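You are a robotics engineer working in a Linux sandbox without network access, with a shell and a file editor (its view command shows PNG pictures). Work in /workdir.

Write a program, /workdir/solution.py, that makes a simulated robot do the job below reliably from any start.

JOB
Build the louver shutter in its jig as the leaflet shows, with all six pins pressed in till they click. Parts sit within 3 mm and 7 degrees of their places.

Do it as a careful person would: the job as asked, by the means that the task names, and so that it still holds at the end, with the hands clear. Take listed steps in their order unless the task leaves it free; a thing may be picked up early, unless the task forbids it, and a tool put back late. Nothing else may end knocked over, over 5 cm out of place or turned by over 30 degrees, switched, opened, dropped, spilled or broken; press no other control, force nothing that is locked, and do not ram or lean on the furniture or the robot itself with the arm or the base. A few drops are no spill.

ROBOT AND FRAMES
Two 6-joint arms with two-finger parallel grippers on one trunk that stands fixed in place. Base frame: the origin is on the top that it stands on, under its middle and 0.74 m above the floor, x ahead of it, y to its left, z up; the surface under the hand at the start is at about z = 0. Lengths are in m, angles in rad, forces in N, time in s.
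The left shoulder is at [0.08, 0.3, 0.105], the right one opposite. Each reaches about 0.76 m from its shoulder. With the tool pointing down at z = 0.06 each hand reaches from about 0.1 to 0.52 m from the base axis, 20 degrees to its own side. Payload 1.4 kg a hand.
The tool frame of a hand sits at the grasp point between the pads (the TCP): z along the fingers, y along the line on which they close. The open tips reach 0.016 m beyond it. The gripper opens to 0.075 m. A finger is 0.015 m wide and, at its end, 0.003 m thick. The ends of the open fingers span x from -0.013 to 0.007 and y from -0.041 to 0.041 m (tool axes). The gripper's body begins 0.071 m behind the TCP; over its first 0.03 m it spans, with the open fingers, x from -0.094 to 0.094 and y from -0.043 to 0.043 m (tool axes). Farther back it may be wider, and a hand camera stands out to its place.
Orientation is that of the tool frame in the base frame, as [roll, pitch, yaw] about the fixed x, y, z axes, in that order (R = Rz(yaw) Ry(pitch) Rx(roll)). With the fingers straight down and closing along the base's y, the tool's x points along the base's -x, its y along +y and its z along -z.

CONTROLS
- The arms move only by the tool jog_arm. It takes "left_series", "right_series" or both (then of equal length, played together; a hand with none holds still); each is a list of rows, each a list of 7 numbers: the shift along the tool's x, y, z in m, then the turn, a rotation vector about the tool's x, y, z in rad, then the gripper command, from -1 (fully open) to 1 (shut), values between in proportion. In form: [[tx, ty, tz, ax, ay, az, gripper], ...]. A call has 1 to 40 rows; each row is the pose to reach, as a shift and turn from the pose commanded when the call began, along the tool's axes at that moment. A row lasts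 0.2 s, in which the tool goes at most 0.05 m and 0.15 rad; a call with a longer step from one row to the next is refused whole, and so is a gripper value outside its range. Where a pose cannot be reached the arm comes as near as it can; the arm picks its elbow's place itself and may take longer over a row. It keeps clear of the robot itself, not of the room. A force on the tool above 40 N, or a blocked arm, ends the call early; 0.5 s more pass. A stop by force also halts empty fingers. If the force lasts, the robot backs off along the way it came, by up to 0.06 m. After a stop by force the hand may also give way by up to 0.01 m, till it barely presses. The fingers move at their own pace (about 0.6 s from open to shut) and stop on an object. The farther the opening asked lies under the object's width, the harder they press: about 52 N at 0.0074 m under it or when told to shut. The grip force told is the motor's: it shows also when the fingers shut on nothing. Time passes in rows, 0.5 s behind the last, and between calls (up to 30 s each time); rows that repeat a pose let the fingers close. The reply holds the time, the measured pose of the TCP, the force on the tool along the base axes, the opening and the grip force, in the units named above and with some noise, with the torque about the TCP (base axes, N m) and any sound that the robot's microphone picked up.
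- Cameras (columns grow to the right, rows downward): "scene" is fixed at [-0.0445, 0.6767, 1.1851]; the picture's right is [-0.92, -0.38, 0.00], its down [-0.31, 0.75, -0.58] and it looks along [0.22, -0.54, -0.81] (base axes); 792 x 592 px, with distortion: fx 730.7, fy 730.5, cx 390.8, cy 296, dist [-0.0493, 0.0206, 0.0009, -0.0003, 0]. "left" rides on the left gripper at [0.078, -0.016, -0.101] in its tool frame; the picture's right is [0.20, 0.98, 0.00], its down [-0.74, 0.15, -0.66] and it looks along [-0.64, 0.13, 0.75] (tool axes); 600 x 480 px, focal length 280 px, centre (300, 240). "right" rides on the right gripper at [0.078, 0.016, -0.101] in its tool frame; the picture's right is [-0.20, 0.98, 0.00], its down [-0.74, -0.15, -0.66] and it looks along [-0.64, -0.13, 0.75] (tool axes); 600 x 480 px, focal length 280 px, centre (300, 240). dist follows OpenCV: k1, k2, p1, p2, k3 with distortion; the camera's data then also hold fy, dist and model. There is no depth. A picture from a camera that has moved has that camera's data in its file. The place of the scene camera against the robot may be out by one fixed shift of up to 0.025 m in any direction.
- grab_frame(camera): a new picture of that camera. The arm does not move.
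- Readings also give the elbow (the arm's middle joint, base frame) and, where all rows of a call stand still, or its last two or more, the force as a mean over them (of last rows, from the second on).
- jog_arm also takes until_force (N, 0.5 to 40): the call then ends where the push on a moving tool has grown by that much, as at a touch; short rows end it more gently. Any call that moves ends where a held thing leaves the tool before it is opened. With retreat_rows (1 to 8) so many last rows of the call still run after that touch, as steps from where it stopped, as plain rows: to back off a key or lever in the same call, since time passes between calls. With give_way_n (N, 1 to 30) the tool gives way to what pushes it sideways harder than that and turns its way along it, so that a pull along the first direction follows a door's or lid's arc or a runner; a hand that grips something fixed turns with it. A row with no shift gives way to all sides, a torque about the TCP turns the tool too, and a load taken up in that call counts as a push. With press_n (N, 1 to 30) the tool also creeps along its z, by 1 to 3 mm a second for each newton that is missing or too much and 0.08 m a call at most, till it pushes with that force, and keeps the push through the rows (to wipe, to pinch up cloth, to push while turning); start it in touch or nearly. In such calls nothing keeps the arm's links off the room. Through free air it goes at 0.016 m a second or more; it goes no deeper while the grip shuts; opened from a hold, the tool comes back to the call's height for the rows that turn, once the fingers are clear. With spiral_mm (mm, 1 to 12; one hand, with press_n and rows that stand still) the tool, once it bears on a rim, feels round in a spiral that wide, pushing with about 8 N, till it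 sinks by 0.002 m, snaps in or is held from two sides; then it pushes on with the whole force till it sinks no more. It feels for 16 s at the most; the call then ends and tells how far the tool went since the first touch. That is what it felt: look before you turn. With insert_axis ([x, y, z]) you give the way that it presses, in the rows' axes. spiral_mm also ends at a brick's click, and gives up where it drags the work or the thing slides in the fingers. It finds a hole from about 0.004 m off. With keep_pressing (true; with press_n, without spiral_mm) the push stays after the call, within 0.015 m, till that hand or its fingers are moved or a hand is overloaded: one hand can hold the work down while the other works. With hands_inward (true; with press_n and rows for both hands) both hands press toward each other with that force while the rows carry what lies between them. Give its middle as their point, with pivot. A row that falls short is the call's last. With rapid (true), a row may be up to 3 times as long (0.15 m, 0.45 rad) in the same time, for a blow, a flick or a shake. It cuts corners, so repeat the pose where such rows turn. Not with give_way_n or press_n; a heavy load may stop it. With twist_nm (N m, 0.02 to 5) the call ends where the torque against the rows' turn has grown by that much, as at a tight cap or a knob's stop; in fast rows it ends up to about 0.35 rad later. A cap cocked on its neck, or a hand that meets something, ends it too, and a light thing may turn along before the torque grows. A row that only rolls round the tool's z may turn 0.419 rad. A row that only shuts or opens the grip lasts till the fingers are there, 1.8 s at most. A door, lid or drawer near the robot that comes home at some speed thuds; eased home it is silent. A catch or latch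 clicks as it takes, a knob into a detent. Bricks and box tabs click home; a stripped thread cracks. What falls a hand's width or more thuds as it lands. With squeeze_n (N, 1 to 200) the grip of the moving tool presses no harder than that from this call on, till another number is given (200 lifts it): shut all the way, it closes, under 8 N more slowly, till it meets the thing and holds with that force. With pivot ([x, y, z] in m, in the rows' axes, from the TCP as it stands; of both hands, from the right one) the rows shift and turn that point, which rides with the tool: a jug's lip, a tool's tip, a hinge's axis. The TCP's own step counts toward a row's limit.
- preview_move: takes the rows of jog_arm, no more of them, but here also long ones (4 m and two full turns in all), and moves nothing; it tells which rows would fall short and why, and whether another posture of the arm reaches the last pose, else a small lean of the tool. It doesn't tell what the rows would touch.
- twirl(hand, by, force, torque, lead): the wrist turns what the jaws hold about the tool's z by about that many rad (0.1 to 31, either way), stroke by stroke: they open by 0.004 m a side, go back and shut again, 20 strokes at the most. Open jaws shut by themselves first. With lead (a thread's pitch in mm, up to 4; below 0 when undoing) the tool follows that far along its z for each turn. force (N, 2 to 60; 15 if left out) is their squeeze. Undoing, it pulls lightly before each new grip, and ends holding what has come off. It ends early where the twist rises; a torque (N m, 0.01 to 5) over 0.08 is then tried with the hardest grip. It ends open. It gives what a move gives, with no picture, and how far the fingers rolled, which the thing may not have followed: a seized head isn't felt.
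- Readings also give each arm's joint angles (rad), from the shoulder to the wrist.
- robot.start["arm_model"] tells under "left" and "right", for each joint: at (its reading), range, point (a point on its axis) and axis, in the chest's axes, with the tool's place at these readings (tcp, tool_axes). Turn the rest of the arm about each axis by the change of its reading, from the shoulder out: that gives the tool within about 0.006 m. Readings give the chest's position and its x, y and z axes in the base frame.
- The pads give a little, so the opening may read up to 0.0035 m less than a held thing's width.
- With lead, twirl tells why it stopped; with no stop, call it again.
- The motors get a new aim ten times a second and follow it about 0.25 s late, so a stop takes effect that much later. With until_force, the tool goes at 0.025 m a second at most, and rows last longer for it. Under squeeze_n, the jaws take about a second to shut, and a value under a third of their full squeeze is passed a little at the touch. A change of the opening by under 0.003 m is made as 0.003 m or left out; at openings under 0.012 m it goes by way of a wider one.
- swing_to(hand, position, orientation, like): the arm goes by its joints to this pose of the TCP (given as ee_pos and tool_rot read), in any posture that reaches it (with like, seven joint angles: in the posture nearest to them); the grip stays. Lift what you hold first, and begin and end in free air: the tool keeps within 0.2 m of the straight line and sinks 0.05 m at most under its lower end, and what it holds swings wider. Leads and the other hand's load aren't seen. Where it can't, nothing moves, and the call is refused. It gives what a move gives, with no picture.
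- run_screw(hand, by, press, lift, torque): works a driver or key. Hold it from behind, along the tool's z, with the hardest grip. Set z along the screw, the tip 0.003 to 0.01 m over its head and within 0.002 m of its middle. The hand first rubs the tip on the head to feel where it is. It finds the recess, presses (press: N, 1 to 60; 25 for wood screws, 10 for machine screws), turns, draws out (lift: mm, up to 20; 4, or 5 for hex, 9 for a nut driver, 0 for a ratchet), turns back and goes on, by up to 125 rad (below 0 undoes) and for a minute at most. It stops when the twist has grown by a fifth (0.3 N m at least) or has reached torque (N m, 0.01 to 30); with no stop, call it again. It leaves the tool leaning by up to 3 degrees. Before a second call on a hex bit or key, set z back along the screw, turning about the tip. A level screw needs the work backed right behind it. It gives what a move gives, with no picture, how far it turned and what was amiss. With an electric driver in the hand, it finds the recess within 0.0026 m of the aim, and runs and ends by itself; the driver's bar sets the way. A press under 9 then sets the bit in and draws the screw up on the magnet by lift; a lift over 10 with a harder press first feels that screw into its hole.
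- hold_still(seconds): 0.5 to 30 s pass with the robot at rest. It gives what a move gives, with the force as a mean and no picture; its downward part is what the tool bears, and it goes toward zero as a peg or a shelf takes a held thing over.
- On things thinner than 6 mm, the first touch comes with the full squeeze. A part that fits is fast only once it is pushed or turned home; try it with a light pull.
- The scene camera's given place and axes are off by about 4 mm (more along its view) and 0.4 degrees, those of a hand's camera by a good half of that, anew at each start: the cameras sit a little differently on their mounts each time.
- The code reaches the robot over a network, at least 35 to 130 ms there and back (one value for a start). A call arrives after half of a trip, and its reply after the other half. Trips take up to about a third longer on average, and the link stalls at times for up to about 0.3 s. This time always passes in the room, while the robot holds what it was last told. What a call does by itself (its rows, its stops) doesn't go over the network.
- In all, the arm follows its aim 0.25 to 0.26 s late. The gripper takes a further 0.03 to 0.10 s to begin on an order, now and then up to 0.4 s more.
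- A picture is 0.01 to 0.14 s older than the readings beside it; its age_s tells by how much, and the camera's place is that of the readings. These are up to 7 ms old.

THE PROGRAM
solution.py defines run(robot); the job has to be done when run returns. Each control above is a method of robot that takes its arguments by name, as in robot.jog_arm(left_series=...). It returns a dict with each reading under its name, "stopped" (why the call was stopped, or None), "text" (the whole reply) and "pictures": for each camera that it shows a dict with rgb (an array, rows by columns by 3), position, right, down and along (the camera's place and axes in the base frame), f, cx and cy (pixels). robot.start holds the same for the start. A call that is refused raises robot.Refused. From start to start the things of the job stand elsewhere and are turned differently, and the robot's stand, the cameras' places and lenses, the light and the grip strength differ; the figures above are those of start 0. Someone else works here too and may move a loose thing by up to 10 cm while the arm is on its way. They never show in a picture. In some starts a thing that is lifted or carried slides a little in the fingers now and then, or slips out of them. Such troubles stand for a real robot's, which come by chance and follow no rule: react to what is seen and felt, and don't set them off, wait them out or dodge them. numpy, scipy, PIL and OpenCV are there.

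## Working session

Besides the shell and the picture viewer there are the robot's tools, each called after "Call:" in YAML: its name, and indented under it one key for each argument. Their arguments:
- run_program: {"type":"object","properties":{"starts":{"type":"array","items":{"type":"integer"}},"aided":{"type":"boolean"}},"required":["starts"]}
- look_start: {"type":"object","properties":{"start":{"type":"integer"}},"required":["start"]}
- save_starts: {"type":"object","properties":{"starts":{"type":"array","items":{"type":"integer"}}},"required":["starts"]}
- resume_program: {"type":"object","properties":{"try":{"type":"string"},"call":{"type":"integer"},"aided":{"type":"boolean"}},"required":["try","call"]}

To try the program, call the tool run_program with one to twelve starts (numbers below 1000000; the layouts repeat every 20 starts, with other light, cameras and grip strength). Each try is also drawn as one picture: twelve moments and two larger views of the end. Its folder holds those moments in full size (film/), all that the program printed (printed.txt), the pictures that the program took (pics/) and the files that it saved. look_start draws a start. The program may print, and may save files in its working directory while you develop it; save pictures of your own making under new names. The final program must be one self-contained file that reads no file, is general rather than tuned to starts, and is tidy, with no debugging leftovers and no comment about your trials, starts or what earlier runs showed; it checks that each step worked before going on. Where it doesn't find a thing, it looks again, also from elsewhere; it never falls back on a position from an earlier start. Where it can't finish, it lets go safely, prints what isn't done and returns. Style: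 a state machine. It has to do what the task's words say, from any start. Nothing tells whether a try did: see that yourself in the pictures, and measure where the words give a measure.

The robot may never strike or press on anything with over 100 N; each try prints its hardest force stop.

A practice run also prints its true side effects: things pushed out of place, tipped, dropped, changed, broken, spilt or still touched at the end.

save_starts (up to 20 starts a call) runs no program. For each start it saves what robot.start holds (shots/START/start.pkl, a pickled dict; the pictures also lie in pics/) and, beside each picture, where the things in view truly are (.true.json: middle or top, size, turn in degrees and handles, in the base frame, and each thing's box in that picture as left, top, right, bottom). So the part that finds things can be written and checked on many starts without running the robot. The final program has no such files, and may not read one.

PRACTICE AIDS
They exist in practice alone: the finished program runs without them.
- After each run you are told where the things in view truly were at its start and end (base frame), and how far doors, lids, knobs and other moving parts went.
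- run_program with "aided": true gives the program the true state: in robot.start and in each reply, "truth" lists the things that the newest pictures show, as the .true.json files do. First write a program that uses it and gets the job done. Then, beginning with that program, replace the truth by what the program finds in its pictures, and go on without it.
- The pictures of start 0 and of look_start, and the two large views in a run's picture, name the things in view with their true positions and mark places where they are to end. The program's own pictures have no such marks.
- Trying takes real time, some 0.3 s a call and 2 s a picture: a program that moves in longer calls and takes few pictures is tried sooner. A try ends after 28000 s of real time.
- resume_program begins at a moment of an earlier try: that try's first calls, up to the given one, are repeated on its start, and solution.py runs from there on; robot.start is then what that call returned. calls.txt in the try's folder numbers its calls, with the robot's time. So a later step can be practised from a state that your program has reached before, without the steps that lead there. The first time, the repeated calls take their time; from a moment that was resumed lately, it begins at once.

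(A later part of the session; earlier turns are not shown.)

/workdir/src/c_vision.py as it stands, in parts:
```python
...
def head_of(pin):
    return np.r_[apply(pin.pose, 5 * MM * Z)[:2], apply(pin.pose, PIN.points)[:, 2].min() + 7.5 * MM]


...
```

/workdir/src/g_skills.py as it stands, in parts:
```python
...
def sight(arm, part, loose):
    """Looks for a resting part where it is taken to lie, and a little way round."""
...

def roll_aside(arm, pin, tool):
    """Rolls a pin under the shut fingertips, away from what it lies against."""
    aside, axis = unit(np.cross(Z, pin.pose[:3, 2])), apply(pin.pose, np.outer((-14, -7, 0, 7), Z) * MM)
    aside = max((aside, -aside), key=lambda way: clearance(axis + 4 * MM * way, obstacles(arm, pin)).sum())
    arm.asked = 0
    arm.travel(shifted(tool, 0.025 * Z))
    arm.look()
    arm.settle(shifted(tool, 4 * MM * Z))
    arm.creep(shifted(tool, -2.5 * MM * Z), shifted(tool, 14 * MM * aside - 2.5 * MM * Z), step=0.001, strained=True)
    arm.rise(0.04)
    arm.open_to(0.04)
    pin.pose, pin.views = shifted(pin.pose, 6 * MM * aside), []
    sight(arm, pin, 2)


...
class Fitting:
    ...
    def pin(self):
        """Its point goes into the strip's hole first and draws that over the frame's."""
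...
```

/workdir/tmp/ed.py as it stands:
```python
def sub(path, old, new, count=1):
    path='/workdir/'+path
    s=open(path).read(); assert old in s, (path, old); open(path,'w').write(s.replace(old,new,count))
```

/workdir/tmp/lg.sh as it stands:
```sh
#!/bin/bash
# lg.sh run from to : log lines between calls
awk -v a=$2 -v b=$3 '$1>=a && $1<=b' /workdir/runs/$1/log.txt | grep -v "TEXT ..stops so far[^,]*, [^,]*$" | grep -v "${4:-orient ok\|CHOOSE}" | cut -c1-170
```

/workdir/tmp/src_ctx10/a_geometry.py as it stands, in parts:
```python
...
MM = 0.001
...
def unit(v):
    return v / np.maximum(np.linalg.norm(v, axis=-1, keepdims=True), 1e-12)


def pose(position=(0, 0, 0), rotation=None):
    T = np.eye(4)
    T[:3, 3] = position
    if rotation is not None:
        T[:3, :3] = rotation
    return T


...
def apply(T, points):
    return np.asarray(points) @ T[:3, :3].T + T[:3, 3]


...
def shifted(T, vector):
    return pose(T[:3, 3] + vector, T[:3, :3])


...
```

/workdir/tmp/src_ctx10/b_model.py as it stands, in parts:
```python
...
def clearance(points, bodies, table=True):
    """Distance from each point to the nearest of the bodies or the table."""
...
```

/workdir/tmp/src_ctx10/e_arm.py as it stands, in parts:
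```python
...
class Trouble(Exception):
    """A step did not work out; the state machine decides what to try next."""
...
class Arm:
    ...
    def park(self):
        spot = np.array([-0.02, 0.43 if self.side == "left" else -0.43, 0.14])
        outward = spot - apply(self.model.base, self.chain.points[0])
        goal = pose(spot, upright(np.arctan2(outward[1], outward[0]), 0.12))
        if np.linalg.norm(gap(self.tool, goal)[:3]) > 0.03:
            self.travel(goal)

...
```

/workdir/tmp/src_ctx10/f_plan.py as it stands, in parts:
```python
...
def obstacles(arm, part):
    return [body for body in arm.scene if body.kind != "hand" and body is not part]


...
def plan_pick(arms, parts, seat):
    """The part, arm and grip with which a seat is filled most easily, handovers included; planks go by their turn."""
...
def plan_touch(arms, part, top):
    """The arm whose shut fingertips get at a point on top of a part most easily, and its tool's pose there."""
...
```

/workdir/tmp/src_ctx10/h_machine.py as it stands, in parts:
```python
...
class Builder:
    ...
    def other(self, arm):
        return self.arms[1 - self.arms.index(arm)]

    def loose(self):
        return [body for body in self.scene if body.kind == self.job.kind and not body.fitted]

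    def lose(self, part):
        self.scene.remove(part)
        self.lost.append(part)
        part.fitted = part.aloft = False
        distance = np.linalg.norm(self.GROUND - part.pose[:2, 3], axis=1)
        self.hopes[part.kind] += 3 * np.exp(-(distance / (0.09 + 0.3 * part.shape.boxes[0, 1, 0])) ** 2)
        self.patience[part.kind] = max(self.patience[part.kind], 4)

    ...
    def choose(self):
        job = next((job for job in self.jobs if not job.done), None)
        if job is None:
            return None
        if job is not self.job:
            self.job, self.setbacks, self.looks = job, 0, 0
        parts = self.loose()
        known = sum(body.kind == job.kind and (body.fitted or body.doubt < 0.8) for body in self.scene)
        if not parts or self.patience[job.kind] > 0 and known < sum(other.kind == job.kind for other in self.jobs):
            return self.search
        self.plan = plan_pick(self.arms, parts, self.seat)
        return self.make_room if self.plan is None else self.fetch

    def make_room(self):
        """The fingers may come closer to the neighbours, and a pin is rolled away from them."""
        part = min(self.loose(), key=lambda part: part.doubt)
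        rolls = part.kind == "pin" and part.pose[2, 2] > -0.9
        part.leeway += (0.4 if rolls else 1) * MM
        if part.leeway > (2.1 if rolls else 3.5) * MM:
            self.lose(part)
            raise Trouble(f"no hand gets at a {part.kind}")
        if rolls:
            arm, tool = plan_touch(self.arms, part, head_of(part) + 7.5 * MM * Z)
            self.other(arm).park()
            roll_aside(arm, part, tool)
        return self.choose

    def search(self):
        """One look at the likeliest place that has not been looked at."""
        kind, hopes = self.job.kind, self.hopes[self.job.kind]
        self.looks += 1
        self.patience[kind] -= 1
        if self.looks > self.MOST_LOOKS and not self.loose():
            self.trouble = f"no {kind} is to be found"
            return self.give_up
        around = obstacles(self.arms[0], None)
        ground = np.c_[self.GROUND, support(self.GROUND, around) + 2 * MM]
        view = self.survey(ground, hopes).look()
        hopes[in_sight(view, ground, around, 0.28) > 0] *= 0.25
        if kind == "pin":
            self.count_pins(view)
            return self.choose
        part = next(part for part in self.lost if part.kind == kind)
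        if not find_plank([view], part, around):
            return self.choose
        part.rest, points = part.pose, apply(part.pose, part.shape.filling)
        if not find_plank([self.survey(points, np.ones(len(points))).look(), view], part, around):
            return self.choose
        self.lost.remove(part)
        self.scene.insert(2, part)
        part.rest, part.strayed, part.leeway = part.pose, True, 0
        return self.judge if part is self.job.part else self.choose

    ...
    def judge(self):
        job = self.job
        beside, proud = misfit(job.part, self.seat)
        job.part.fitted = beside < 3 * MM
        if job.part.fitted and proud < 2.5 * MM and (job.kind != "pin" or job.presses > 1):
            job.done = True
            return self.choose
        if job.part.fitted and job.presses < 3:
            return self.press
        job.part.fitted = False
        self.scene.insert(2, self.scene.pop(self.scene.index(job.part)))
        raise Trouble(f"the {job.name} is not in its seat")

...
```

View /workdir/tmp/a.png

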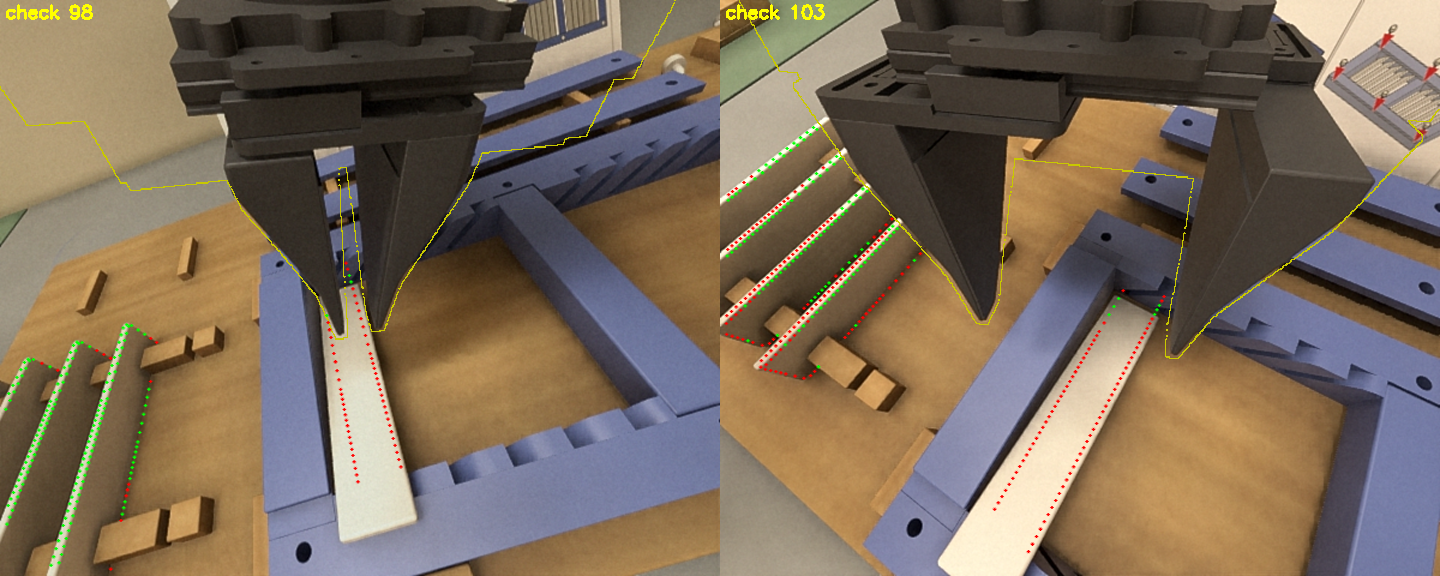

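```bash
cd /workdir/tmp; export OMP_NUM_THREADS=1; python - <<'E'
from ed import sub
sub('src/g_skills.py','''def roll_aside(arm, pin, tool):
    """Rolls a pin under the shut fingertips, away from what it lies against."""
    aside, axis = unit(np.cross(Z, pin.pose[:3, 2])), apply(pin.pose, np.outer((-14, -7, 0, 7), Z) * MM)
    aside = max((aside, -aside), key=lambda way: clearance(axis + 4 * MM * way, obstacles(arm, pin)).sum())
''','''def top_of(part):
    """The point of a resting part's surface that lies over a pin's head or a plank's middle."""
    if part.kind == "pin":
        return head_of(part) + 7.5 * MM * Z
    return part.pose[:3, 3] + Z / np.max(np.abs(part.pose[2, :3]) / part.shape.boxes[0, 1])


def move_aside(arm, part, tool):
    """Rolls a pin, or drags a plank, under the shut fingertips, away from what it lies against."""
    rolls = part.kind == "pin"
    aside = unit(np.cross(Z, part.pose[:3, 2 * rolls]))
    core = apply(part.pose, np.outer((-14, -7, 0, 7), Z) * MM if rolls else part.shape.filling)
    aside = max((aside, -aside), key=lambda way: clearance(core + (4 if rolls else 12) * MM * way, obstacles(arm, part)).sum())
''')
sub('src/g_skills.py','''    pin.pose, pin.views = shifted(pin.pose, 6 * MM * aside), []
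    sight(arm, pin, 2)
''','''    part.pose, part.views = shifted(part.pose, (6 if rolls else 10) * MM * aside), []
    sight(arm, part, 2)
''')
sub('src/h_machine.py','''        """The fingers may come closer to the neighbours, and a pin is rolled away from them."""
        part = min(self.loose(), key=lambda part: part.doubt)
        rolls = part.kind == "pin" and part.pose[2, 2] > -0.9
        part.leeway += (0.4 if rolls else 1) * MM
        if part.leeway > (2.1 if rolls else 3.5) * MM:
            self.lose(part)
            raise Trouble(f"no hand gets at a {part.kind}")
        if rolls:
            arm, tool = plan_touch(self.arms, part, head_of(part) + 7.5 * MM * Z)
            self.other(arm).park()
            roll_aside(arm, part, tool)
''','''        """The fingers may come closer to the neighbours, and what lies loose is moved away from them."""
        part = min(self.loose(), key=lambda part: part.doubt - part.strayed)
        movable = part.strayed or part.kind == "pin" and part.pose[2, 2] > -0.9
        part.leeway += (0.4 if movable else 1) * MM
        if part.leeway > (2.1 if movable else 3.5) * MM:
            self.lose(part)
            raise Trouble(f"no hand gets at a {part.kind}")
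        if movable:
            arm, tool = plan_touch(self.arms, part, top_of(part))
            self.other(arm).park()
            move_aside(arm, part, tool)
''')
sub('src/h_machine.py','plan_pick(self.arms, parts, self.seat)','plan_pick(self.arms, [part for part in parts if part.strayed] or parts, self.seat)')
sub('src/h_machine.py','''        job.part.fitted = False
        self.scene.insert(2, self.scene.pop(self.scene.index(job.part)))
''','''        job.part.fitted, job.part.strayed = False, job.kind != "pin"
''')
sub('src/h_machine.py','''        self.scene.insert(2, part)
''','''        self.scene.append(part)
''')
E
./lg.sh 026_start22 345 432 | cut -c1-150
```

```text
345       slat at [-0.5 -130.6 27.8] ok 59 1.00 59 / 59 1.00 59 [-0.0 0.5 0.4 1.2 0.0 -0.0]
345 JUDGE t=948 cpu=73 slat 10 
345   OFF slat 10 [0.0 0.6 -0.1 1.2 -0.0 -0.0] [1.0 -0.0]
345 FETCH t=948 cpu=74 strip 1 
345   plan left sides 0.48 [147.0 0.0 27.4] [-0.00 -0.30 -0.96]
348       strip at [146.4 0.6 27.2] ok 128 1.00 157 / 128 1.00 156 [-0.6 0.6 -0.2 -0.1 0.0 0.0]
349    l settle<pick_up<fetch miss [0.6 -1.0 1.3 -0.3 -0.1 0.1] F [-1.6 1.3 -0.1] 0.0459
350    l settle<pick_up<fetch miss [-0.8 0.9 -1.0 0.1 0.1 0.0] F [2.7 -2.0 0.5] 0.0459
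351    l settle<pick_up<fetch miss [-1.5 -0.4 -0.1 0.0 0.0 -0.1] F [-2.0 1.7 -0.8] 0.0459
352    l settle<pick_up<fetch miss [0.3 0.2 0.1 -0.1 -0.0 0.1] F [-2.1 1.5 -2.5] 0.0459
353       strip at [146.6 1.1 27.3] ok 130 1.00 140 / 129 0.99 145 [0.2 0.5 0.1 -0.1 -0.0 0.1]
354    l pick_up<fetch miss [-1.2 1.0 -1.0 0.1 0.3 0.0] F [1.0 0.0 -0.3] 0.0459
357       strip held ok 91 0.99 119 / 91 0.99 118 [-0.8 -0.0 -0.7 0.0 -0.0 0.1]
357 ROUTE t=980 cpu=75 strip 1 
357 HAND_OVER t=980 cpu=76 strip 1 
357   plan sides 0.72 [66.0 -10.2 171.4] [0.16 0.99 -0.07]
359       strip held ok 80 0.93 89 / 83 0.98 91 [-0.2 0.1 0.6 0.0 -0.0 0.1]
361       strip at [70.2 -8.7 169.0] ok 127 0.92 122 / 128 0.93 135 [3.1 3.0 -1.0 0.1 -0.0 -0.6]
362    r settle<hand_over<hand_over<r miss [-0.4 -0.2 -0.8 -0.1 0.2 -0.1] F [-0.5 0.0 1.0] 0.0459
363       strip at [70.2 -9.8 168.7] ok 104 0.89 88 / 104 0.89 88 [0.1 -1.0 -0.3 0.0 0.1 0.2]
364    r hand_over<hand_over miss [-0.5 0.2 0.5 0.0 0.1 0.1] F [-0.5 -1.5 -1.5] 0.0459
368 ROUTE t=1012 cpu=78 strip 1 
369 FIT t=1017 cpu=78 strip 1 
371       strip held ok 72 0.99 73 / 67 0.92 78 [2.4 -0.3 -1.5 0.1 0.8 0.2]
372    r settle<approach<strip<fit<fi miss [-0.4 1.5 0.5 0.2 -0.1 -0.0] F [-0.7 -1.3 -0.4] 0.0309
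373    r settle<approach<strip<fit<fi miss [-0.5 0.1 -0.5 0.0 -0.0 0.1] F [-0.4 0.0 -0.5] 0.0309
374       strip held ok 73 1.00 75 / 71 0.97 86 [0.3 -0.0 -0.2 0.0 0.1 0.0]
375    r push<strip<fit<fit miss [-1.7 -1.9 1.9 -0.3 -0.0 -0.2] F [-0.6 0.1 5.6] 0.0309
377 CHECK t=1042 cpu=80 strip 1 
378       strip at [-84.5 -1.8 45.4] ok 129 0.98 126 / 130 0.98 146 [-2.0 -3.0 1.2 -0.1 -0.3 0.2]
378 JUDGE t=1042 cpu=80 strip 1 
378   OFF strip 1 [-3.0 2.0 1.2 -0.3 0.1 0.2] [3.1 1.6]
378 RECOVER t=1042 cpu=80 strip 1 the strip 1 is not in its seat
380 FETCH t=1044 cpu=80 strip 1 
380   plan left sides 0.12 [-84.5 -1.8 45.4] [0.00 -0.10 -0.99]
383       strip at [-84.4 -0.1 45.0] ok 133 0.96 140 / 133 0.96 141 [0.1 1.7 -0.4 0.2 0.1 0.1]
384    l settle<pick_up<fetch miss [-0.3 -1.2 0.3 -0.0 0.1 0.1] F [0.7 0.3 -0.6] 0.0459
385    l settle<pick_up<fetch miss [-0.1 -0.6 0.7 0.0 0.0 -0.2] F [-0.5 0.2 0.3] 0.0459
386       strip at [-84.5 0.0 44.9] ok 114 0.97 97 / 115 0.98 101 [-0.1 0.1 -0.1 -0.0 0.0 0.0]
387    l pick_up<fetch miss [-0.2 -0.3 0.1 0.1 -0.0 -0.1] F [-1.4 0.7 0.0] 0.0459
390       strip held ok 65 0.89 53 / 66 0.90 56 [-0.3 -0.1 0.2 0.0 -0.2 0.1]
390 ROUTE t=1072 cpu=82 strip 1 
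390 FIT t=1072 cpu=82 strip 1 
392       strip held ok 67 0.93 60 / 68 0.93 60 [0.1 -0.0 -0.0 0.0 -0.1 0.0]
393    l settle<approach<strip<fit<fi miss [0.5 -0.9 0.1 -0.0 -0.1 0.1] F [-0.5 2.1 -1.8] 0.0313
394       strip held ok 71 0.97 67 / 71 0.99 68 [0.0 0.0 -0.2 -0.0 -0.2 -0.0]
395    l push<strip<fit<fit miss [-1.7 0.2 1.4 -0.1 0.4 0.0] F [-2.1 2.6 1.6] 0.0313
397 CHECK t=1088 cpu=83 strip 1 
398       strip at [-83.6 0.0 44.4] ok 133 0.97 142 / 132 0.96 142 [-1.2 0.2 0.2 -0.1 -0.5 -0.1]
398 JUDGE t=1088 cpu=83 strip 1 
398   OFF strip 1 [0.2 1.2 0.2 -0.5 0.1 -0.1] [1.5 0.6]
398 FETCH t=1088 cpu=84 strip 2 
398   plan left sides 1.00 [211.0 0.0 27.4] [-0.00 -0.48 -0.88]
400       strip at [211.8 1.6 27.3] ok 119 1.00 147 / 120 1.00 147 [0.8 1.6 -0.1 -0.2 -0.0 0.2]
401    l settle<pick_up<fetch miss [-0.1 0.3 -0.3 0.0 -0.0 0.1] F [-1.5 0.9 0.1] 0.0462
402       strip at [210.4 0.0 26.4] ok 114 0.98 130 / 115 1.00 147 [-1.4 -1.6 -1.0 0.0 0.0 -0.2]
403    l pick_up<fetch miss [-1.4 1.6 -1.9 0.2 0.4 -0.0] F [-2.7 0.9 -1.7] 0.0462
406       strip held ok 79 0.93 97 / 80 0.94 98 [-0.8 0.0 -1.0 -0.0 0.1 -0.0]
406 ROUTE t=1105 cpu=85 strip 2 
406 HAND_OVER t=1105 cpu=85 strip 2 
406   plan sides 0.68 [64.1 -98.2 187.4] [0.37 0.92 -0.11]
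408       strip held ok 77 0.97 82 / 78 0.97 85 [0.2 0.1 0.3 0.0 -0.1 0.0]
410       strip at [69.9 -96.2 183.5] ok 113 0.93 99 / 111 0.93 113 [3.1 1.4 -0.4 1.2 -0.0 -0.4]
411    r settle<hand_over<hand_over<r miss [-0.8 0.2 0.4 0.0 0.3 -0.0] F [-0.1 0.9 -2.6] 0.0459
412       strip at [66.3 -96.1 183.6] ok 100 0.81 72 / 100 0.82 86 [-3.6 0.1 0.1 0.2 0.2 0.2]
413    r hand_over<hand_over miss [-0.1 -0.4 0.2 -0.0 -0.1 -0.1] F [0.0 0.2 -0.9] 0.0459
417 ROUTE t=1135 cpu=87 strip 2 
418 FIT t=1141 cpu=87 strip 2 
420    r check<approach<strip<fit<fit orient FAILED 40 0.93 [0.0 0.0 0.0 0.0 0.0 0.0]
420       strip held ok 89 0.95 116 / 89 0.95 116 [-0.4 -0.2 -1.0 0.1 -0.1 0.2]
421    r settle<approach<strip<fit<fi miss [0.4 0.6 -0.1 0.0 -0.1 0.1] F [1.9 1.6 1.6] 0.0308
422    r check<approach<strip<fit<fit orient FAILED 34 0.97 [0.0 0.0 0.0 0.0 0.0 0.0]
422       strip held ok 94 1.00 122 / 96 1.00 123 [0.3 0.1 -0.4 0.0 0.1 0.0]
423    r push<strip<fit<fit miss [2.9 1.0 1.9 0.4 -0.8 -0.0] F [2.9 3.5 6.3] 0.0308
425 CHECK t=1163 cpu=89 strip 2 
426    r check orient FAILED 19 0.90 [0.0 0.0 0.0 0.0 0.0 0.0]
426       strip at [86.1 1.6 44.9] ok 122 0.95 143 / 122 0.95 146 [2.1 0.7 0.7 0.0 0.3 0.1]
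426 JUDGE t=1163 cpu=89 strip 2 
426   OFF strip 2 [0.7 -2.1 0.7 0.3 -0.0 0.1] [2.6 0.9]
426 SEARCH t=1163 cpu=89 pin 1 
428   FOUND pin [119.2 -423.8 19.6] [70 -69 70] doubt 0.0
428   FOUND pin [186.9 -405.8 19.5] [-12 -89 -12] doubt 0.4
428   FOUND pin [8.6 -214.3 23.0] [72 -125 26] doubt 0.5
428 SEARCH t=1167 cpu=94 pin 1 
430   FOUND pin [142.8 -486.5 7.3] [8 -89 8] doubt 0.0
430   FOUND pin [107.1 -325.5 19.2] [51 -79 51] doubt 0.8
430 SEARCH t=1176 cpu=104 pin 1 
432   FOUND pin [7.8 -215.4 19.2] [48 -80 48] doubt 0.4
432 SEARCH t=1188 cpu=116 pin 1 
```

```bash
cd /workdir/tmp; ./lg.sh 026_start22 433 670 "orient ok\|CHOOSE\|settle<\|SEARCH\|ROUTE" | cut -c1-160
```

```text
434   FOUND pin [224.2 -346.4 19.5] [127 -1 127] doubt 0.0
434 FETCH t=1204 cpu=134 pin 1 
434   plan right shank 0.52 [142.8 -486.5 7.3] [0.16 0.03 -0.99]
436       pin at [142.8 -486.2 7.4] [-0.98 -0.17 0.02] [-0.1 0.3 0.1 -0.2 0.4 -0.4]
438       pin at [143.1 -486.0 7.4] [-0.98 -0.19 0.01] [0.4 0.2 0.0 0.1 -0.5 1.1]
439    r pick_up<fetch miss [0.3 -0.3 0.0 -0.1 -0.1 -0.1] F [1.7 0.0 -0.2] 0.0214
442       pin held ok 36 0.67 10 / 40 0.73 20 [0.3 0.1 -1.0 0.0 0.6 0.0]
442 HAND_OVER t=1245 cpu=144 pin 1 
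442   plan end 0.09 [31.0 -23.4 102.4] [0.39 -0.64 -0.67]
444       pin held ok 44 0.81 31 / 48 0.87 35 [0.3 -0.0 0.1 -0.0 0.2 -0.0]
446       pin at [31.8 -25.4 99.8] ok 34 0.79 25 / 33 0.79 24 [0.6 -1.5 -0.5 -0.0 -0.0 -0.0]
449       pin at [32.9 -24.1 99.5] ok 46 0.88 41 / 46 0.88 39 [1.7 0.0 -0.2 -0.1 0.0 0.0]
450    l hand_over<hand_over miss [-1.0 0.9 -1.3 0.5 0.1 0.0] F [-1.2 1.4 0.8] 0.024
455 FIT t=1281 cpu=145 pin 1 
457       pin held ok 32 0.97 28 / 33 1.00 29 [-0.5 -0.0 0.6 0.0 -0.4 0.0]
459       pin held ok 32 0.94 28 / 33 0.94 30 [0.0 -0.1 0.1 0.0 -0.0 -0.0]
459       strip at [-83.8 -0.2 44.5] ok 116 0.99 124 / 116 0.99 128 [0.9 -0.6 0.1 -0.0 -0.0 0.1]
460    l push<pin<fit<fit miss [-1.6 0.1 0.8 0.1 0.2 -0.1] F [0.6 -0.4 4.0] 0.0133
461    l click<pin<fit<fit miss [-1.6 0.7 2.2 -0.2 0.2 0.2] F [0.8 -1.5 9.4] 0.0133
462    TEXT ['heard: snap']
462    l click<pin<fit<fit miss [-1.2 0.3 2.1 0.2 0.2 -0.2] F [-1.6 -0.1 9.9] 0.0133
465 CHECK t=1309 cpu=145 pin 1 
465 FETCH t=1309 cpu=146 pin 2 
465   plan right shank 0.52 [119.2 -423.1 19.3] [-0.01 0.15 -0.99]
468 RECOVER t=1319 cpu=148 pin 2 a pin is not where it was
475   FOUND pin [69.9 -345.1 19.5] [80 -62 80] doubt 0.5
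475 FETCH t=1347 cpu=190 pin 2 
475   plan right shank 1.81 [7.8 -215.4 19.2] [0.23 0.43 -0.87]
477       pin at [8.4 -216.2 19.1] [-0.48 -0.88 0.01] [0.6 -0.8 -0.1 -0.2 -0.0 -0.2]
479       pin at [8.2 -216.4 19.3] [-0.47 -0.88 0.01] [-0.2 -0.3 0.2 -0.0 -0.3 0.2]
480    r pick_up<fetch miss [-1.0 -1.2 -1.0 -0.1 0.2 -0.3] F [2.1 1.5 -1.4] 0.0145
483       pin held ok 56 1.00 56 / 56 1.00 56 [1.2 0.2 -1.8 0.0 0.3 0.0]
483 HAND_OVER t=1398 cpu=199 pin 2 
483   plan end 1.32 [12.2 -120.0 107.7] [0.40 -0.73 -0.55]
485       pin held ok 48 0.86 35 / 50 0.89 39 [-0.1 -0.0 -0.0 0.0 0.1 0.0]
487       pin at [11.0 -120.2 104.7] ok 51 0.84 34 / 53 0.88 37 [1.6 -0.8 -0.7 -0.0 0.0 0.0]
490       pin at [11.3 -119.3 104.2] ok 48 0.72 24 / 48 0.72 25 [1.0 0.5 -0.3 -0.1 -0.0 0.0]
491    l hand_over<hand_over miss [0.1 0.9 -0.7 0.1 0.2 0.1] F [0.3 0.0 0.3] 0.0223
496 FIT t=1433 cpu=200 pin 2 
498    l check<approach<pin<fit<fit<r orient FAILED 25 0.74 [0.0 0.0 0.0 0.0 0.0 0.0]
498       pin held ok 47 0.92 36 / 46 0.92 40 [-0.3 -0.1 0.7 0.0 -1.6 -0.0]
500    l check<approach<pin<fit<fit<r orient FAILED 34 0.72 [0.0 0.0 0.0 0.0 0.0 0.0]
500       pin held ok 38 0.76 25 / 43 0.90 34 [-0.0 -0.0 0.0 -0.0 -0.2 0.0]
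500       strip at [85.6 1.8 44.8] ok 142 0.94 130 / 142 0.93 133 [-0.9 0.8 -0.1 -0.0 -0.1 0.1]
501    l push<pin<fit<fit miss [-1.9 0.8 0.5 0.0 0.3 0.1] F [-4.4 1.3 3.5] 0.0134
502    l click<pin<fit<fit miss [-0.1 0.5 2.8 -0.3 -0.2 0.0] F [-2.9 1.7 11.7] 0.0134
503    l click<pin<fit<fit miss [1.4 -0.5 4.8 -0.4 -0.8 0.1] F [-5.8 1.0 12.9] 0.0134
504    l click<pin<fit<fit miss [1.8 -0.8 6.3 -0.5 -1.1 0.1] F [-7.8 1.8 17.5] 0.0134
505    l click<pin<fit<fit miss [2.1 -0.5 6.3 -0.5 -1.1 0.1] F [-10.7 2.9 19.1] 0.0134
506    l click<pin<fit<fit miss [3.1 -1.6 8.4 -0.7 -1.2 -0.1] F [-10.7 3.2 20.2] 0.0134
507    l click<pin<fit<fit miss [4.2 -2.0 9.8 -0.7 -1.6 -0.0] F [-14.7 4.3 25.8] 0.0134
510 CHECK t=1475 cpu=201 pin 2 
511    l check orient FAILED 19 0.76 [0.0 0.0 0.0 0.0 0.0 0.0]
511       pin at [83.7 170.3 52.1] ok 21 0.46 -8 / 47 1.00 47 [-0.5 0.0 4.4 -0.4 -2.6 -0.0]
511 JUDGE t=1475 cpu=201 pin 2 
511   OFF pin 2 [-0.5 0.0 4.4 -0.4 -2.6 -0.0] [1.0 4.4]
511 PRESS t=1475 cpu=201 pin 2 
513    l press<press orient FAILED 40 0.91 [0.0 0.0 0.0 0.0 0.0 0.0]
515    l click<press<press miss [-2.4 0.5 2.2 0.0 0.2 0.1] F [2.5 -0.9 7.8] 0.0
516    TEXT ['heard: snap']
516    l click<press<press miss [-2.3 1.3 3.0 0.0 0.2 0.3] F [-1.1 0.2 7.4] 0.0
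518 CHECK t=1492 cpu=202 pin 2 
518 FETCH t=1492 cpu=202 pin 3 
518   plan right head 0.47 [224.2 -346.4 19.5] [0.34 -0.00 -0.94]
521       pin at [224.1 -346.6 19.6] [1.00 -0.03 -0.00] [-0.1 -0.2 0.1 0.0 0.0 -1.0]
523       pin at [223.8 -346.6 19.6] [1.00 -0.04 -0.00] [-0.2 -0.0 -0.0 -0.1 -0.0 -0.4]
524    r pick_up<fetch miss [0.1 -0.2 0.5 -0.1 -0.1 0.1] F [2.0 -0.1 0.1] 0.0224
527       pin held ok 44 0.92 36 / 44 0.92 36 [-0.0 -0.0 0.6 -0.0 1.2 -0.0]
527 HAND_OVER t=1514 cpu=208 pin 3 
527   plan shank 0.40 [-31.8 -109.8 102.2] [0.45 -0.26 -0.85]
529       pin held ok 34 0.71 19 / 35 0.73 20 [0.3 -0.0 -0.1 -0.0 0.1 -0.0]
531       pin at [-32.0 -111.7 100.5] ok 48 0.89 27 / 52 0.96 40 [-0.0 -0.8 -0.2 -1.5 -1.4 1.1]
533       pin at [-30.5 -110.7 100.3] ok 50 0.89 34 / 51 0.93 37 [1.7 -0.1 0.6 -0.0 -0.1 0.0]
534    l hand_over<hand_over miss [0.4 -0.6 0.4 0.1 -0.1 0.0] F [-0.8 -1.4 1.2] 0.0211
539 HAND_OVER t=1547 cpu=208 pin 3 
539   plan end 0.00 [-23.4 82.0 147.0] [0.01 0.99 -0.13]
542       pin held ok 45 0.88 30 / 43 0.86 35 [0.7 -0.1 -0.2 -0.0 -0.9 -0.0]
544       pin at [-24.1 81.0 145.2] ok 26 0.67 8 / 26 0.67 9 [0.2 -0.4 -0.2 -0.0 0.0 0.0]
546       pin at [-24.7 81.3 145.3] ok 40 0.95 31 / 40 0.95 32 [0.5 0.4 0.3 0.1 0.0 -0.0]
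547    r hand_over<hand_over miss [0.2 -0.8 0.2 0.0 -0.1 -0.1] F [-0.2 -1.0 0.8] 0.0235
552 FIT t=1582 cpu=209 pin 3 
554       pin held ok 30 0.97 28 / 30 0.97 29 [0.5 -0.1 -0.4 0.0 -0.5 0.0]
556       pin held ok 29 0.94 18 / 28 0.90 24 [0.1 -0.1 -0.1 0.0 -0.0 0.0]
556       strip at [-82.7 -0.7 44.4] ok 125 0.94 145 / 126 0.95 145 [0.2 -0.4 -0.0 0.0 -0.0 0.1]
557    r push<pin<fit<fit miss [-0.6 -0.1 1.1 -0.2 0.3 -0.1] F [-0.3 -0.7 2.7] 0.0134
558    r click<pin<fit<fit miss [-0.9 -0.1 2.2 0.0 0.2 0.1] F [1.9 1.4 10.3] 0.0134
559    TEXT ['heard: snap']
559    r click<pin<fit<fit miss [-0.5 -0.5 2.9 -0.1 0.3 -0.0] F [-2.1 -0.4 8.9] 0.0134
562 CHECK t=1609 cpu=209 pin 3 
562 FETCH t=1609 cpu=213 pin 4 
562   plan right shank 1.72 [184.5 -405.2 19.3] [0.20 0.14 -0.97]
564       pin at [184.7 -405.2 19.4] [-0.99 0.17 0.02] [0.2 -0.0 0.1 0.1 0.7 1.2]
569       pin at [184.7 -405.2 19.6] [-0.99 0.17 0.01] [-0.0 -0.0 0.2 0.0 -0.8 -0.3]
570    r pick_up<fetch miss [-0.1 -0.2 -0.1 0.1 -0.1 -0.1] F [-1.8 -0.2 -0.6] 0.0104
573       pin held ok 42 0.78 20 / 42 0.78 25 [-0.3 0.1 -0.3 0.0 1.1 -0.0]
573 HAND_OVER t=1644 cpu=220 pin 4 
573   plan end 0.82 [6.4 68.9 114.5] [0.76 -0.31 -0.57]
575       pin held ok 33 0.61 -2 / 46 0.82 28 [2.0 0.1 -2.6 -0.0 5.4 -0.0]
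577       pin at [5.9 67.7 113.3] ok 47 0.84 28 / 54 0.98 43 [3.2 -3.0 0.0 -1.8 -2.0 1.2]
579       pin at [5.6 68.4 113.2] ok 54 0.86 38 / 58 0.95 48 [0.6 -0.3 -0.4 -0.2 -0.1 0.1]
580    l hand_over<hand_over miss [0.2 -0.4 -0.2 0.3 0.1 -0.0] F [0.7 1.4 -0.1] 0.0235
585 FIT t=1676 cpu=221 pin 4 
587    l check<approach<pin<fit<fit<r orient FAILED 32 0.94 [0.0 0.0 0.0 0.0 0.0 0.0]
587       pin held ok 47 0.90 37 / 47 0.90 39 [0.7 -0.0 0.5 -0.0 -1.1 0.0]
589       pin held ok 43 0.83 32 / 43 0.83 31 [0.1 -0.0 -0.0 -0.0 -0.1 0.0]
589       strip at [85.7 1.2 44.9] ok 91 1.00 100 / 91 1.00 102 [-1.1 -0.5 0.1 -0.1 -0.0 -0.1]
590    l push<pin<fit<fit miss [1.0 0.1 2.1 -0.2 -0.3 -0.2] F [2.6 -3.1 5.7] 0.0133
591    l click<pin<fit<fit miss [2.0 -1.2 6.4 -0.6 -0.6 -0.2] F [-4.4 6.3 4.2] 0.0133
592    l click<pin<fit<fit miss [2.3 -0.9 8.9 -0.8 -0.9 -0.2] F [-0.3 -1.0 11.1] 0.0133
593    l click<pin<fit<fit miss [3.0 -1.0 11.2 -1.0 -1.1 -0.2] F [-0.2 1.0 14.5] 0.0133
594    l click<pin<fit<fit miss [4.0 -2.3 13.5 -1.5 -1.5 -0.1] F [-1.6 3.2 16.9] 0.0133
595    l click<pin<fit<fit miss [6.1 -4.5 15.3 -2.0 -2.1 0.0] F [-0.4 2.8 16.6] 0.0133
596    l click<pin<fit<fit miss [8.7 -7.5 14.9 -2.5 -2.7 0.1] F [0.3 0.3 15.1] 0.0134
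599 CHECK t=1723 cpu=221 pin 4 
600    l check orient FAILED 23 1.00 [0.0 0.0 0.0 0.0 0.0 0.0]
600       pin at [86.6 -172.1 55.2] ok 9 0.19 -30 / 37 0.76 16 [1.5 -1.9 7.5 0.5 -0.1 -0.1]
600 JUDGE t=1723 cpu=221 pin 4 
600   OFF pin 4 [1.5 -1.9 7.5 0.5 -0.1 -0.1] [2.0 7.5]
600 PRESS t=1723 cpu=221 pin 4 
605    r click<press<press miss [-0.2 0.4 0.3 0.2 -0.0 0.0] F [0.5 0.5 0.4] 0.0
606    r click<press<press miss [0.5 0.6 0.6 0.2 -0.0 0.1] F [0.5 0.7 1.4] 0.0
607    r click<press<press miss [0.0 -0.1 0.5 0.1 -0.0 0.0] F [0.9 -0.3 0.4] 0.0
608    r click<press<press miss [0.3 0.2 0.3 0.1 -0.0 0.0] F [-1.4 -0.3 -0.7] 0.0
609    r click<press<press miss [-0.4 0.4 2.0 0.2 -0.2 0.0] F [2.5 1.3 6.5] 0.0
610    r click<press<press miss [-0.5 0.3 4.0 0.1 -0.2 0.0] F [-3.3 -2.8 9.6] 0.0
612 CHECK t=1762 cpu=222 pin 4 
613    r check orient FAILED 44 0.68 [0.0 0.0 0.0 0.0 0.0 0.0]
613       pin at [85.2 -170.0 47.7] FAILED 1 0.03 -37 / 5 0.26 -11 [0.0 0.0 0.0 0.0 0.0 0.0]
615       pin at [84.9 -171.0 47.7] FAILED 1 0.06 -17 / 0 0.00 -inf [0.0 0.0 0.0 0.0 0.0 0.0]
617    r check orient FAILED 22 0.85 [0.0 0.0 0.0 0.0 0.0 0.0]
617       pin at [84.0 -170.3 47.7] FAILED 0 0.00 -52 / 0 0.00 -inf [0.0 0.0 0.0 0.0 0.0 0.0]
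617 RECOVER t=1770 cpu=224 pin 4 a pin is not where it was
619 MAKE_ROOM t=1772 cpu=233 pin 4 
623    r roll_aside<make_room miss [-4.8 1.8 1.4 0.5 0.8 0.0] F [1.7 0.8 5.3] 0.0
626       pin at [99.0 -322.6 19.4] [-0.44 -0.90 0.02] [-2.3 0.5 0.0 -0.3 0.2 -1.1]
626 MAKE_ROOM t=1800 cpu=245 pin 4 
630    r roll_aside<make_room miss [-0.4 -0.2 0.4 -0.1 0.1 0.1] F [-2.5 -0.3 2.1] 0.0
633       pin at [93.8 -319.8 19.6] [-0.46 -0.89 0.02] [0.3 0.1 0.1 -0.1 0.4 -1.5]
633 FETCH t=1830 cpu=251 pin 4 
633   plan right shank 1.20 [93.8 -319.8 19.6] [-0.02 -0.02 -1.00]
635       pin at [93.9 -320.0 19.5] [-0.42 -0.91 0.02] [0.1 -0.1 -0.0 -0.0 -0.3 2.7]
637       pin at [94.0 -320.3 19.6] [-0.43 -0.90 0.02] [0.0 -0.4 0.1 0.3 -0.1 -0.5]
638    r pick_up<fetch miss [-0.9 0.4 -0.6 -0.0 0.1 0.0] F [-2.9 -0.8 -1.0] 0.01
641       pin held ok 51 0.94 37 / 53 0.95 46 [1.7 0.0 -1.6 0.0 1.6 -0.0]
641 HAND_OVER t=1857 cpu=257 pin 4 
641   plan end 0.82 [-4.0 -32.1 102.1] [0.68 -0.32 -0.66]
643       pin held ok 58 0.95 44 / 58 0.97 47 [-0.0 0.3 0.1 0.0 0.2 -0.0]
645       pin at [-3.6 -32.6 99.6] ok 43 0.96 35 / 45 1.00 38 [0.6 -1.8 -0.4 -0.2 -0.1 0.1]
647       pin at [-2.3 -31.0 100.0] ok 40 0.77 23 / 40 0.82 25 [2.0 -0.6 0.2 -0.0 -0.1 0.0]
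648    l hand_over<hand_over miss [0.1 0.1 0.2 0.0 -0.2 0.2] F [-0.4 -0.4 0.1] 0.0224
653 FIT t=1891 cpu=257 pin 4 
655    l check<approach<pin<fit<fit<r orient FAILED 33 1.00 [0.0 0.0 0.0 0.0 0.0 0.0]
655       pin held ok 41 0.87 29 / 41 0.89 32 [-0.4 0.2 -0.5 -0.1 -0.6 0.0]
657       pin held ok 35 0.76 18 / 34 0.72 17 [0.0 0.0 -0.0 -0.0 -0.1 0.0]
657       strip at [85.8 0.7 45.0] ok 84 0.89 65 / 84 0.90 70 [0.7 -0.3 0.1 -0.1 0.0 0.4]
658    l push<pin<fit<fit miss [1.2 -0.1 7.7 -0.5 -0.7 -0.0] F [-4.4 6.3 6.3] 0.0133
659 RECOVER t=1908 cpu=258 pin 4 the pin does not go in
661 FIT t=1910 cpu=258 pin 4 
663    l check<approach<pin<fit<fit<r orient FAILED 39 0.95 [0.0 0.0 0.0 0.0 0.0 0.0]
663       pin held ok 43 0.93 33 / 43 0.93 34 [-0.1 0.0 0.2 -0.1 -0.3 0.0]
666       pin held ok 40 0.87 29 / 43 0.93 29 [-0.0 -0.0 0.0 -0.0 -0.1 0.0]
666       strip at [87.0 0.9 45.1] ok 84 0.89 63 / 84 0.89 67 [1.5 0.1 0.1 -0.1 0.0 0.4]
667    l push<pin<fit<fit miss [3.0 -0.9 7.8 -0.8 -1.2 -0.0] F [0.5 -0.8 11.5] 0.0133
668 RECOVER t=1927 cpu=258 pin 4 the pin does not go in
670 HAND_OVER t=1929 cpu=260 pin 4 
670   plan shank 0.09 [-45.0 1.9 112.1] [-0.38 0.68 -0.62]
```

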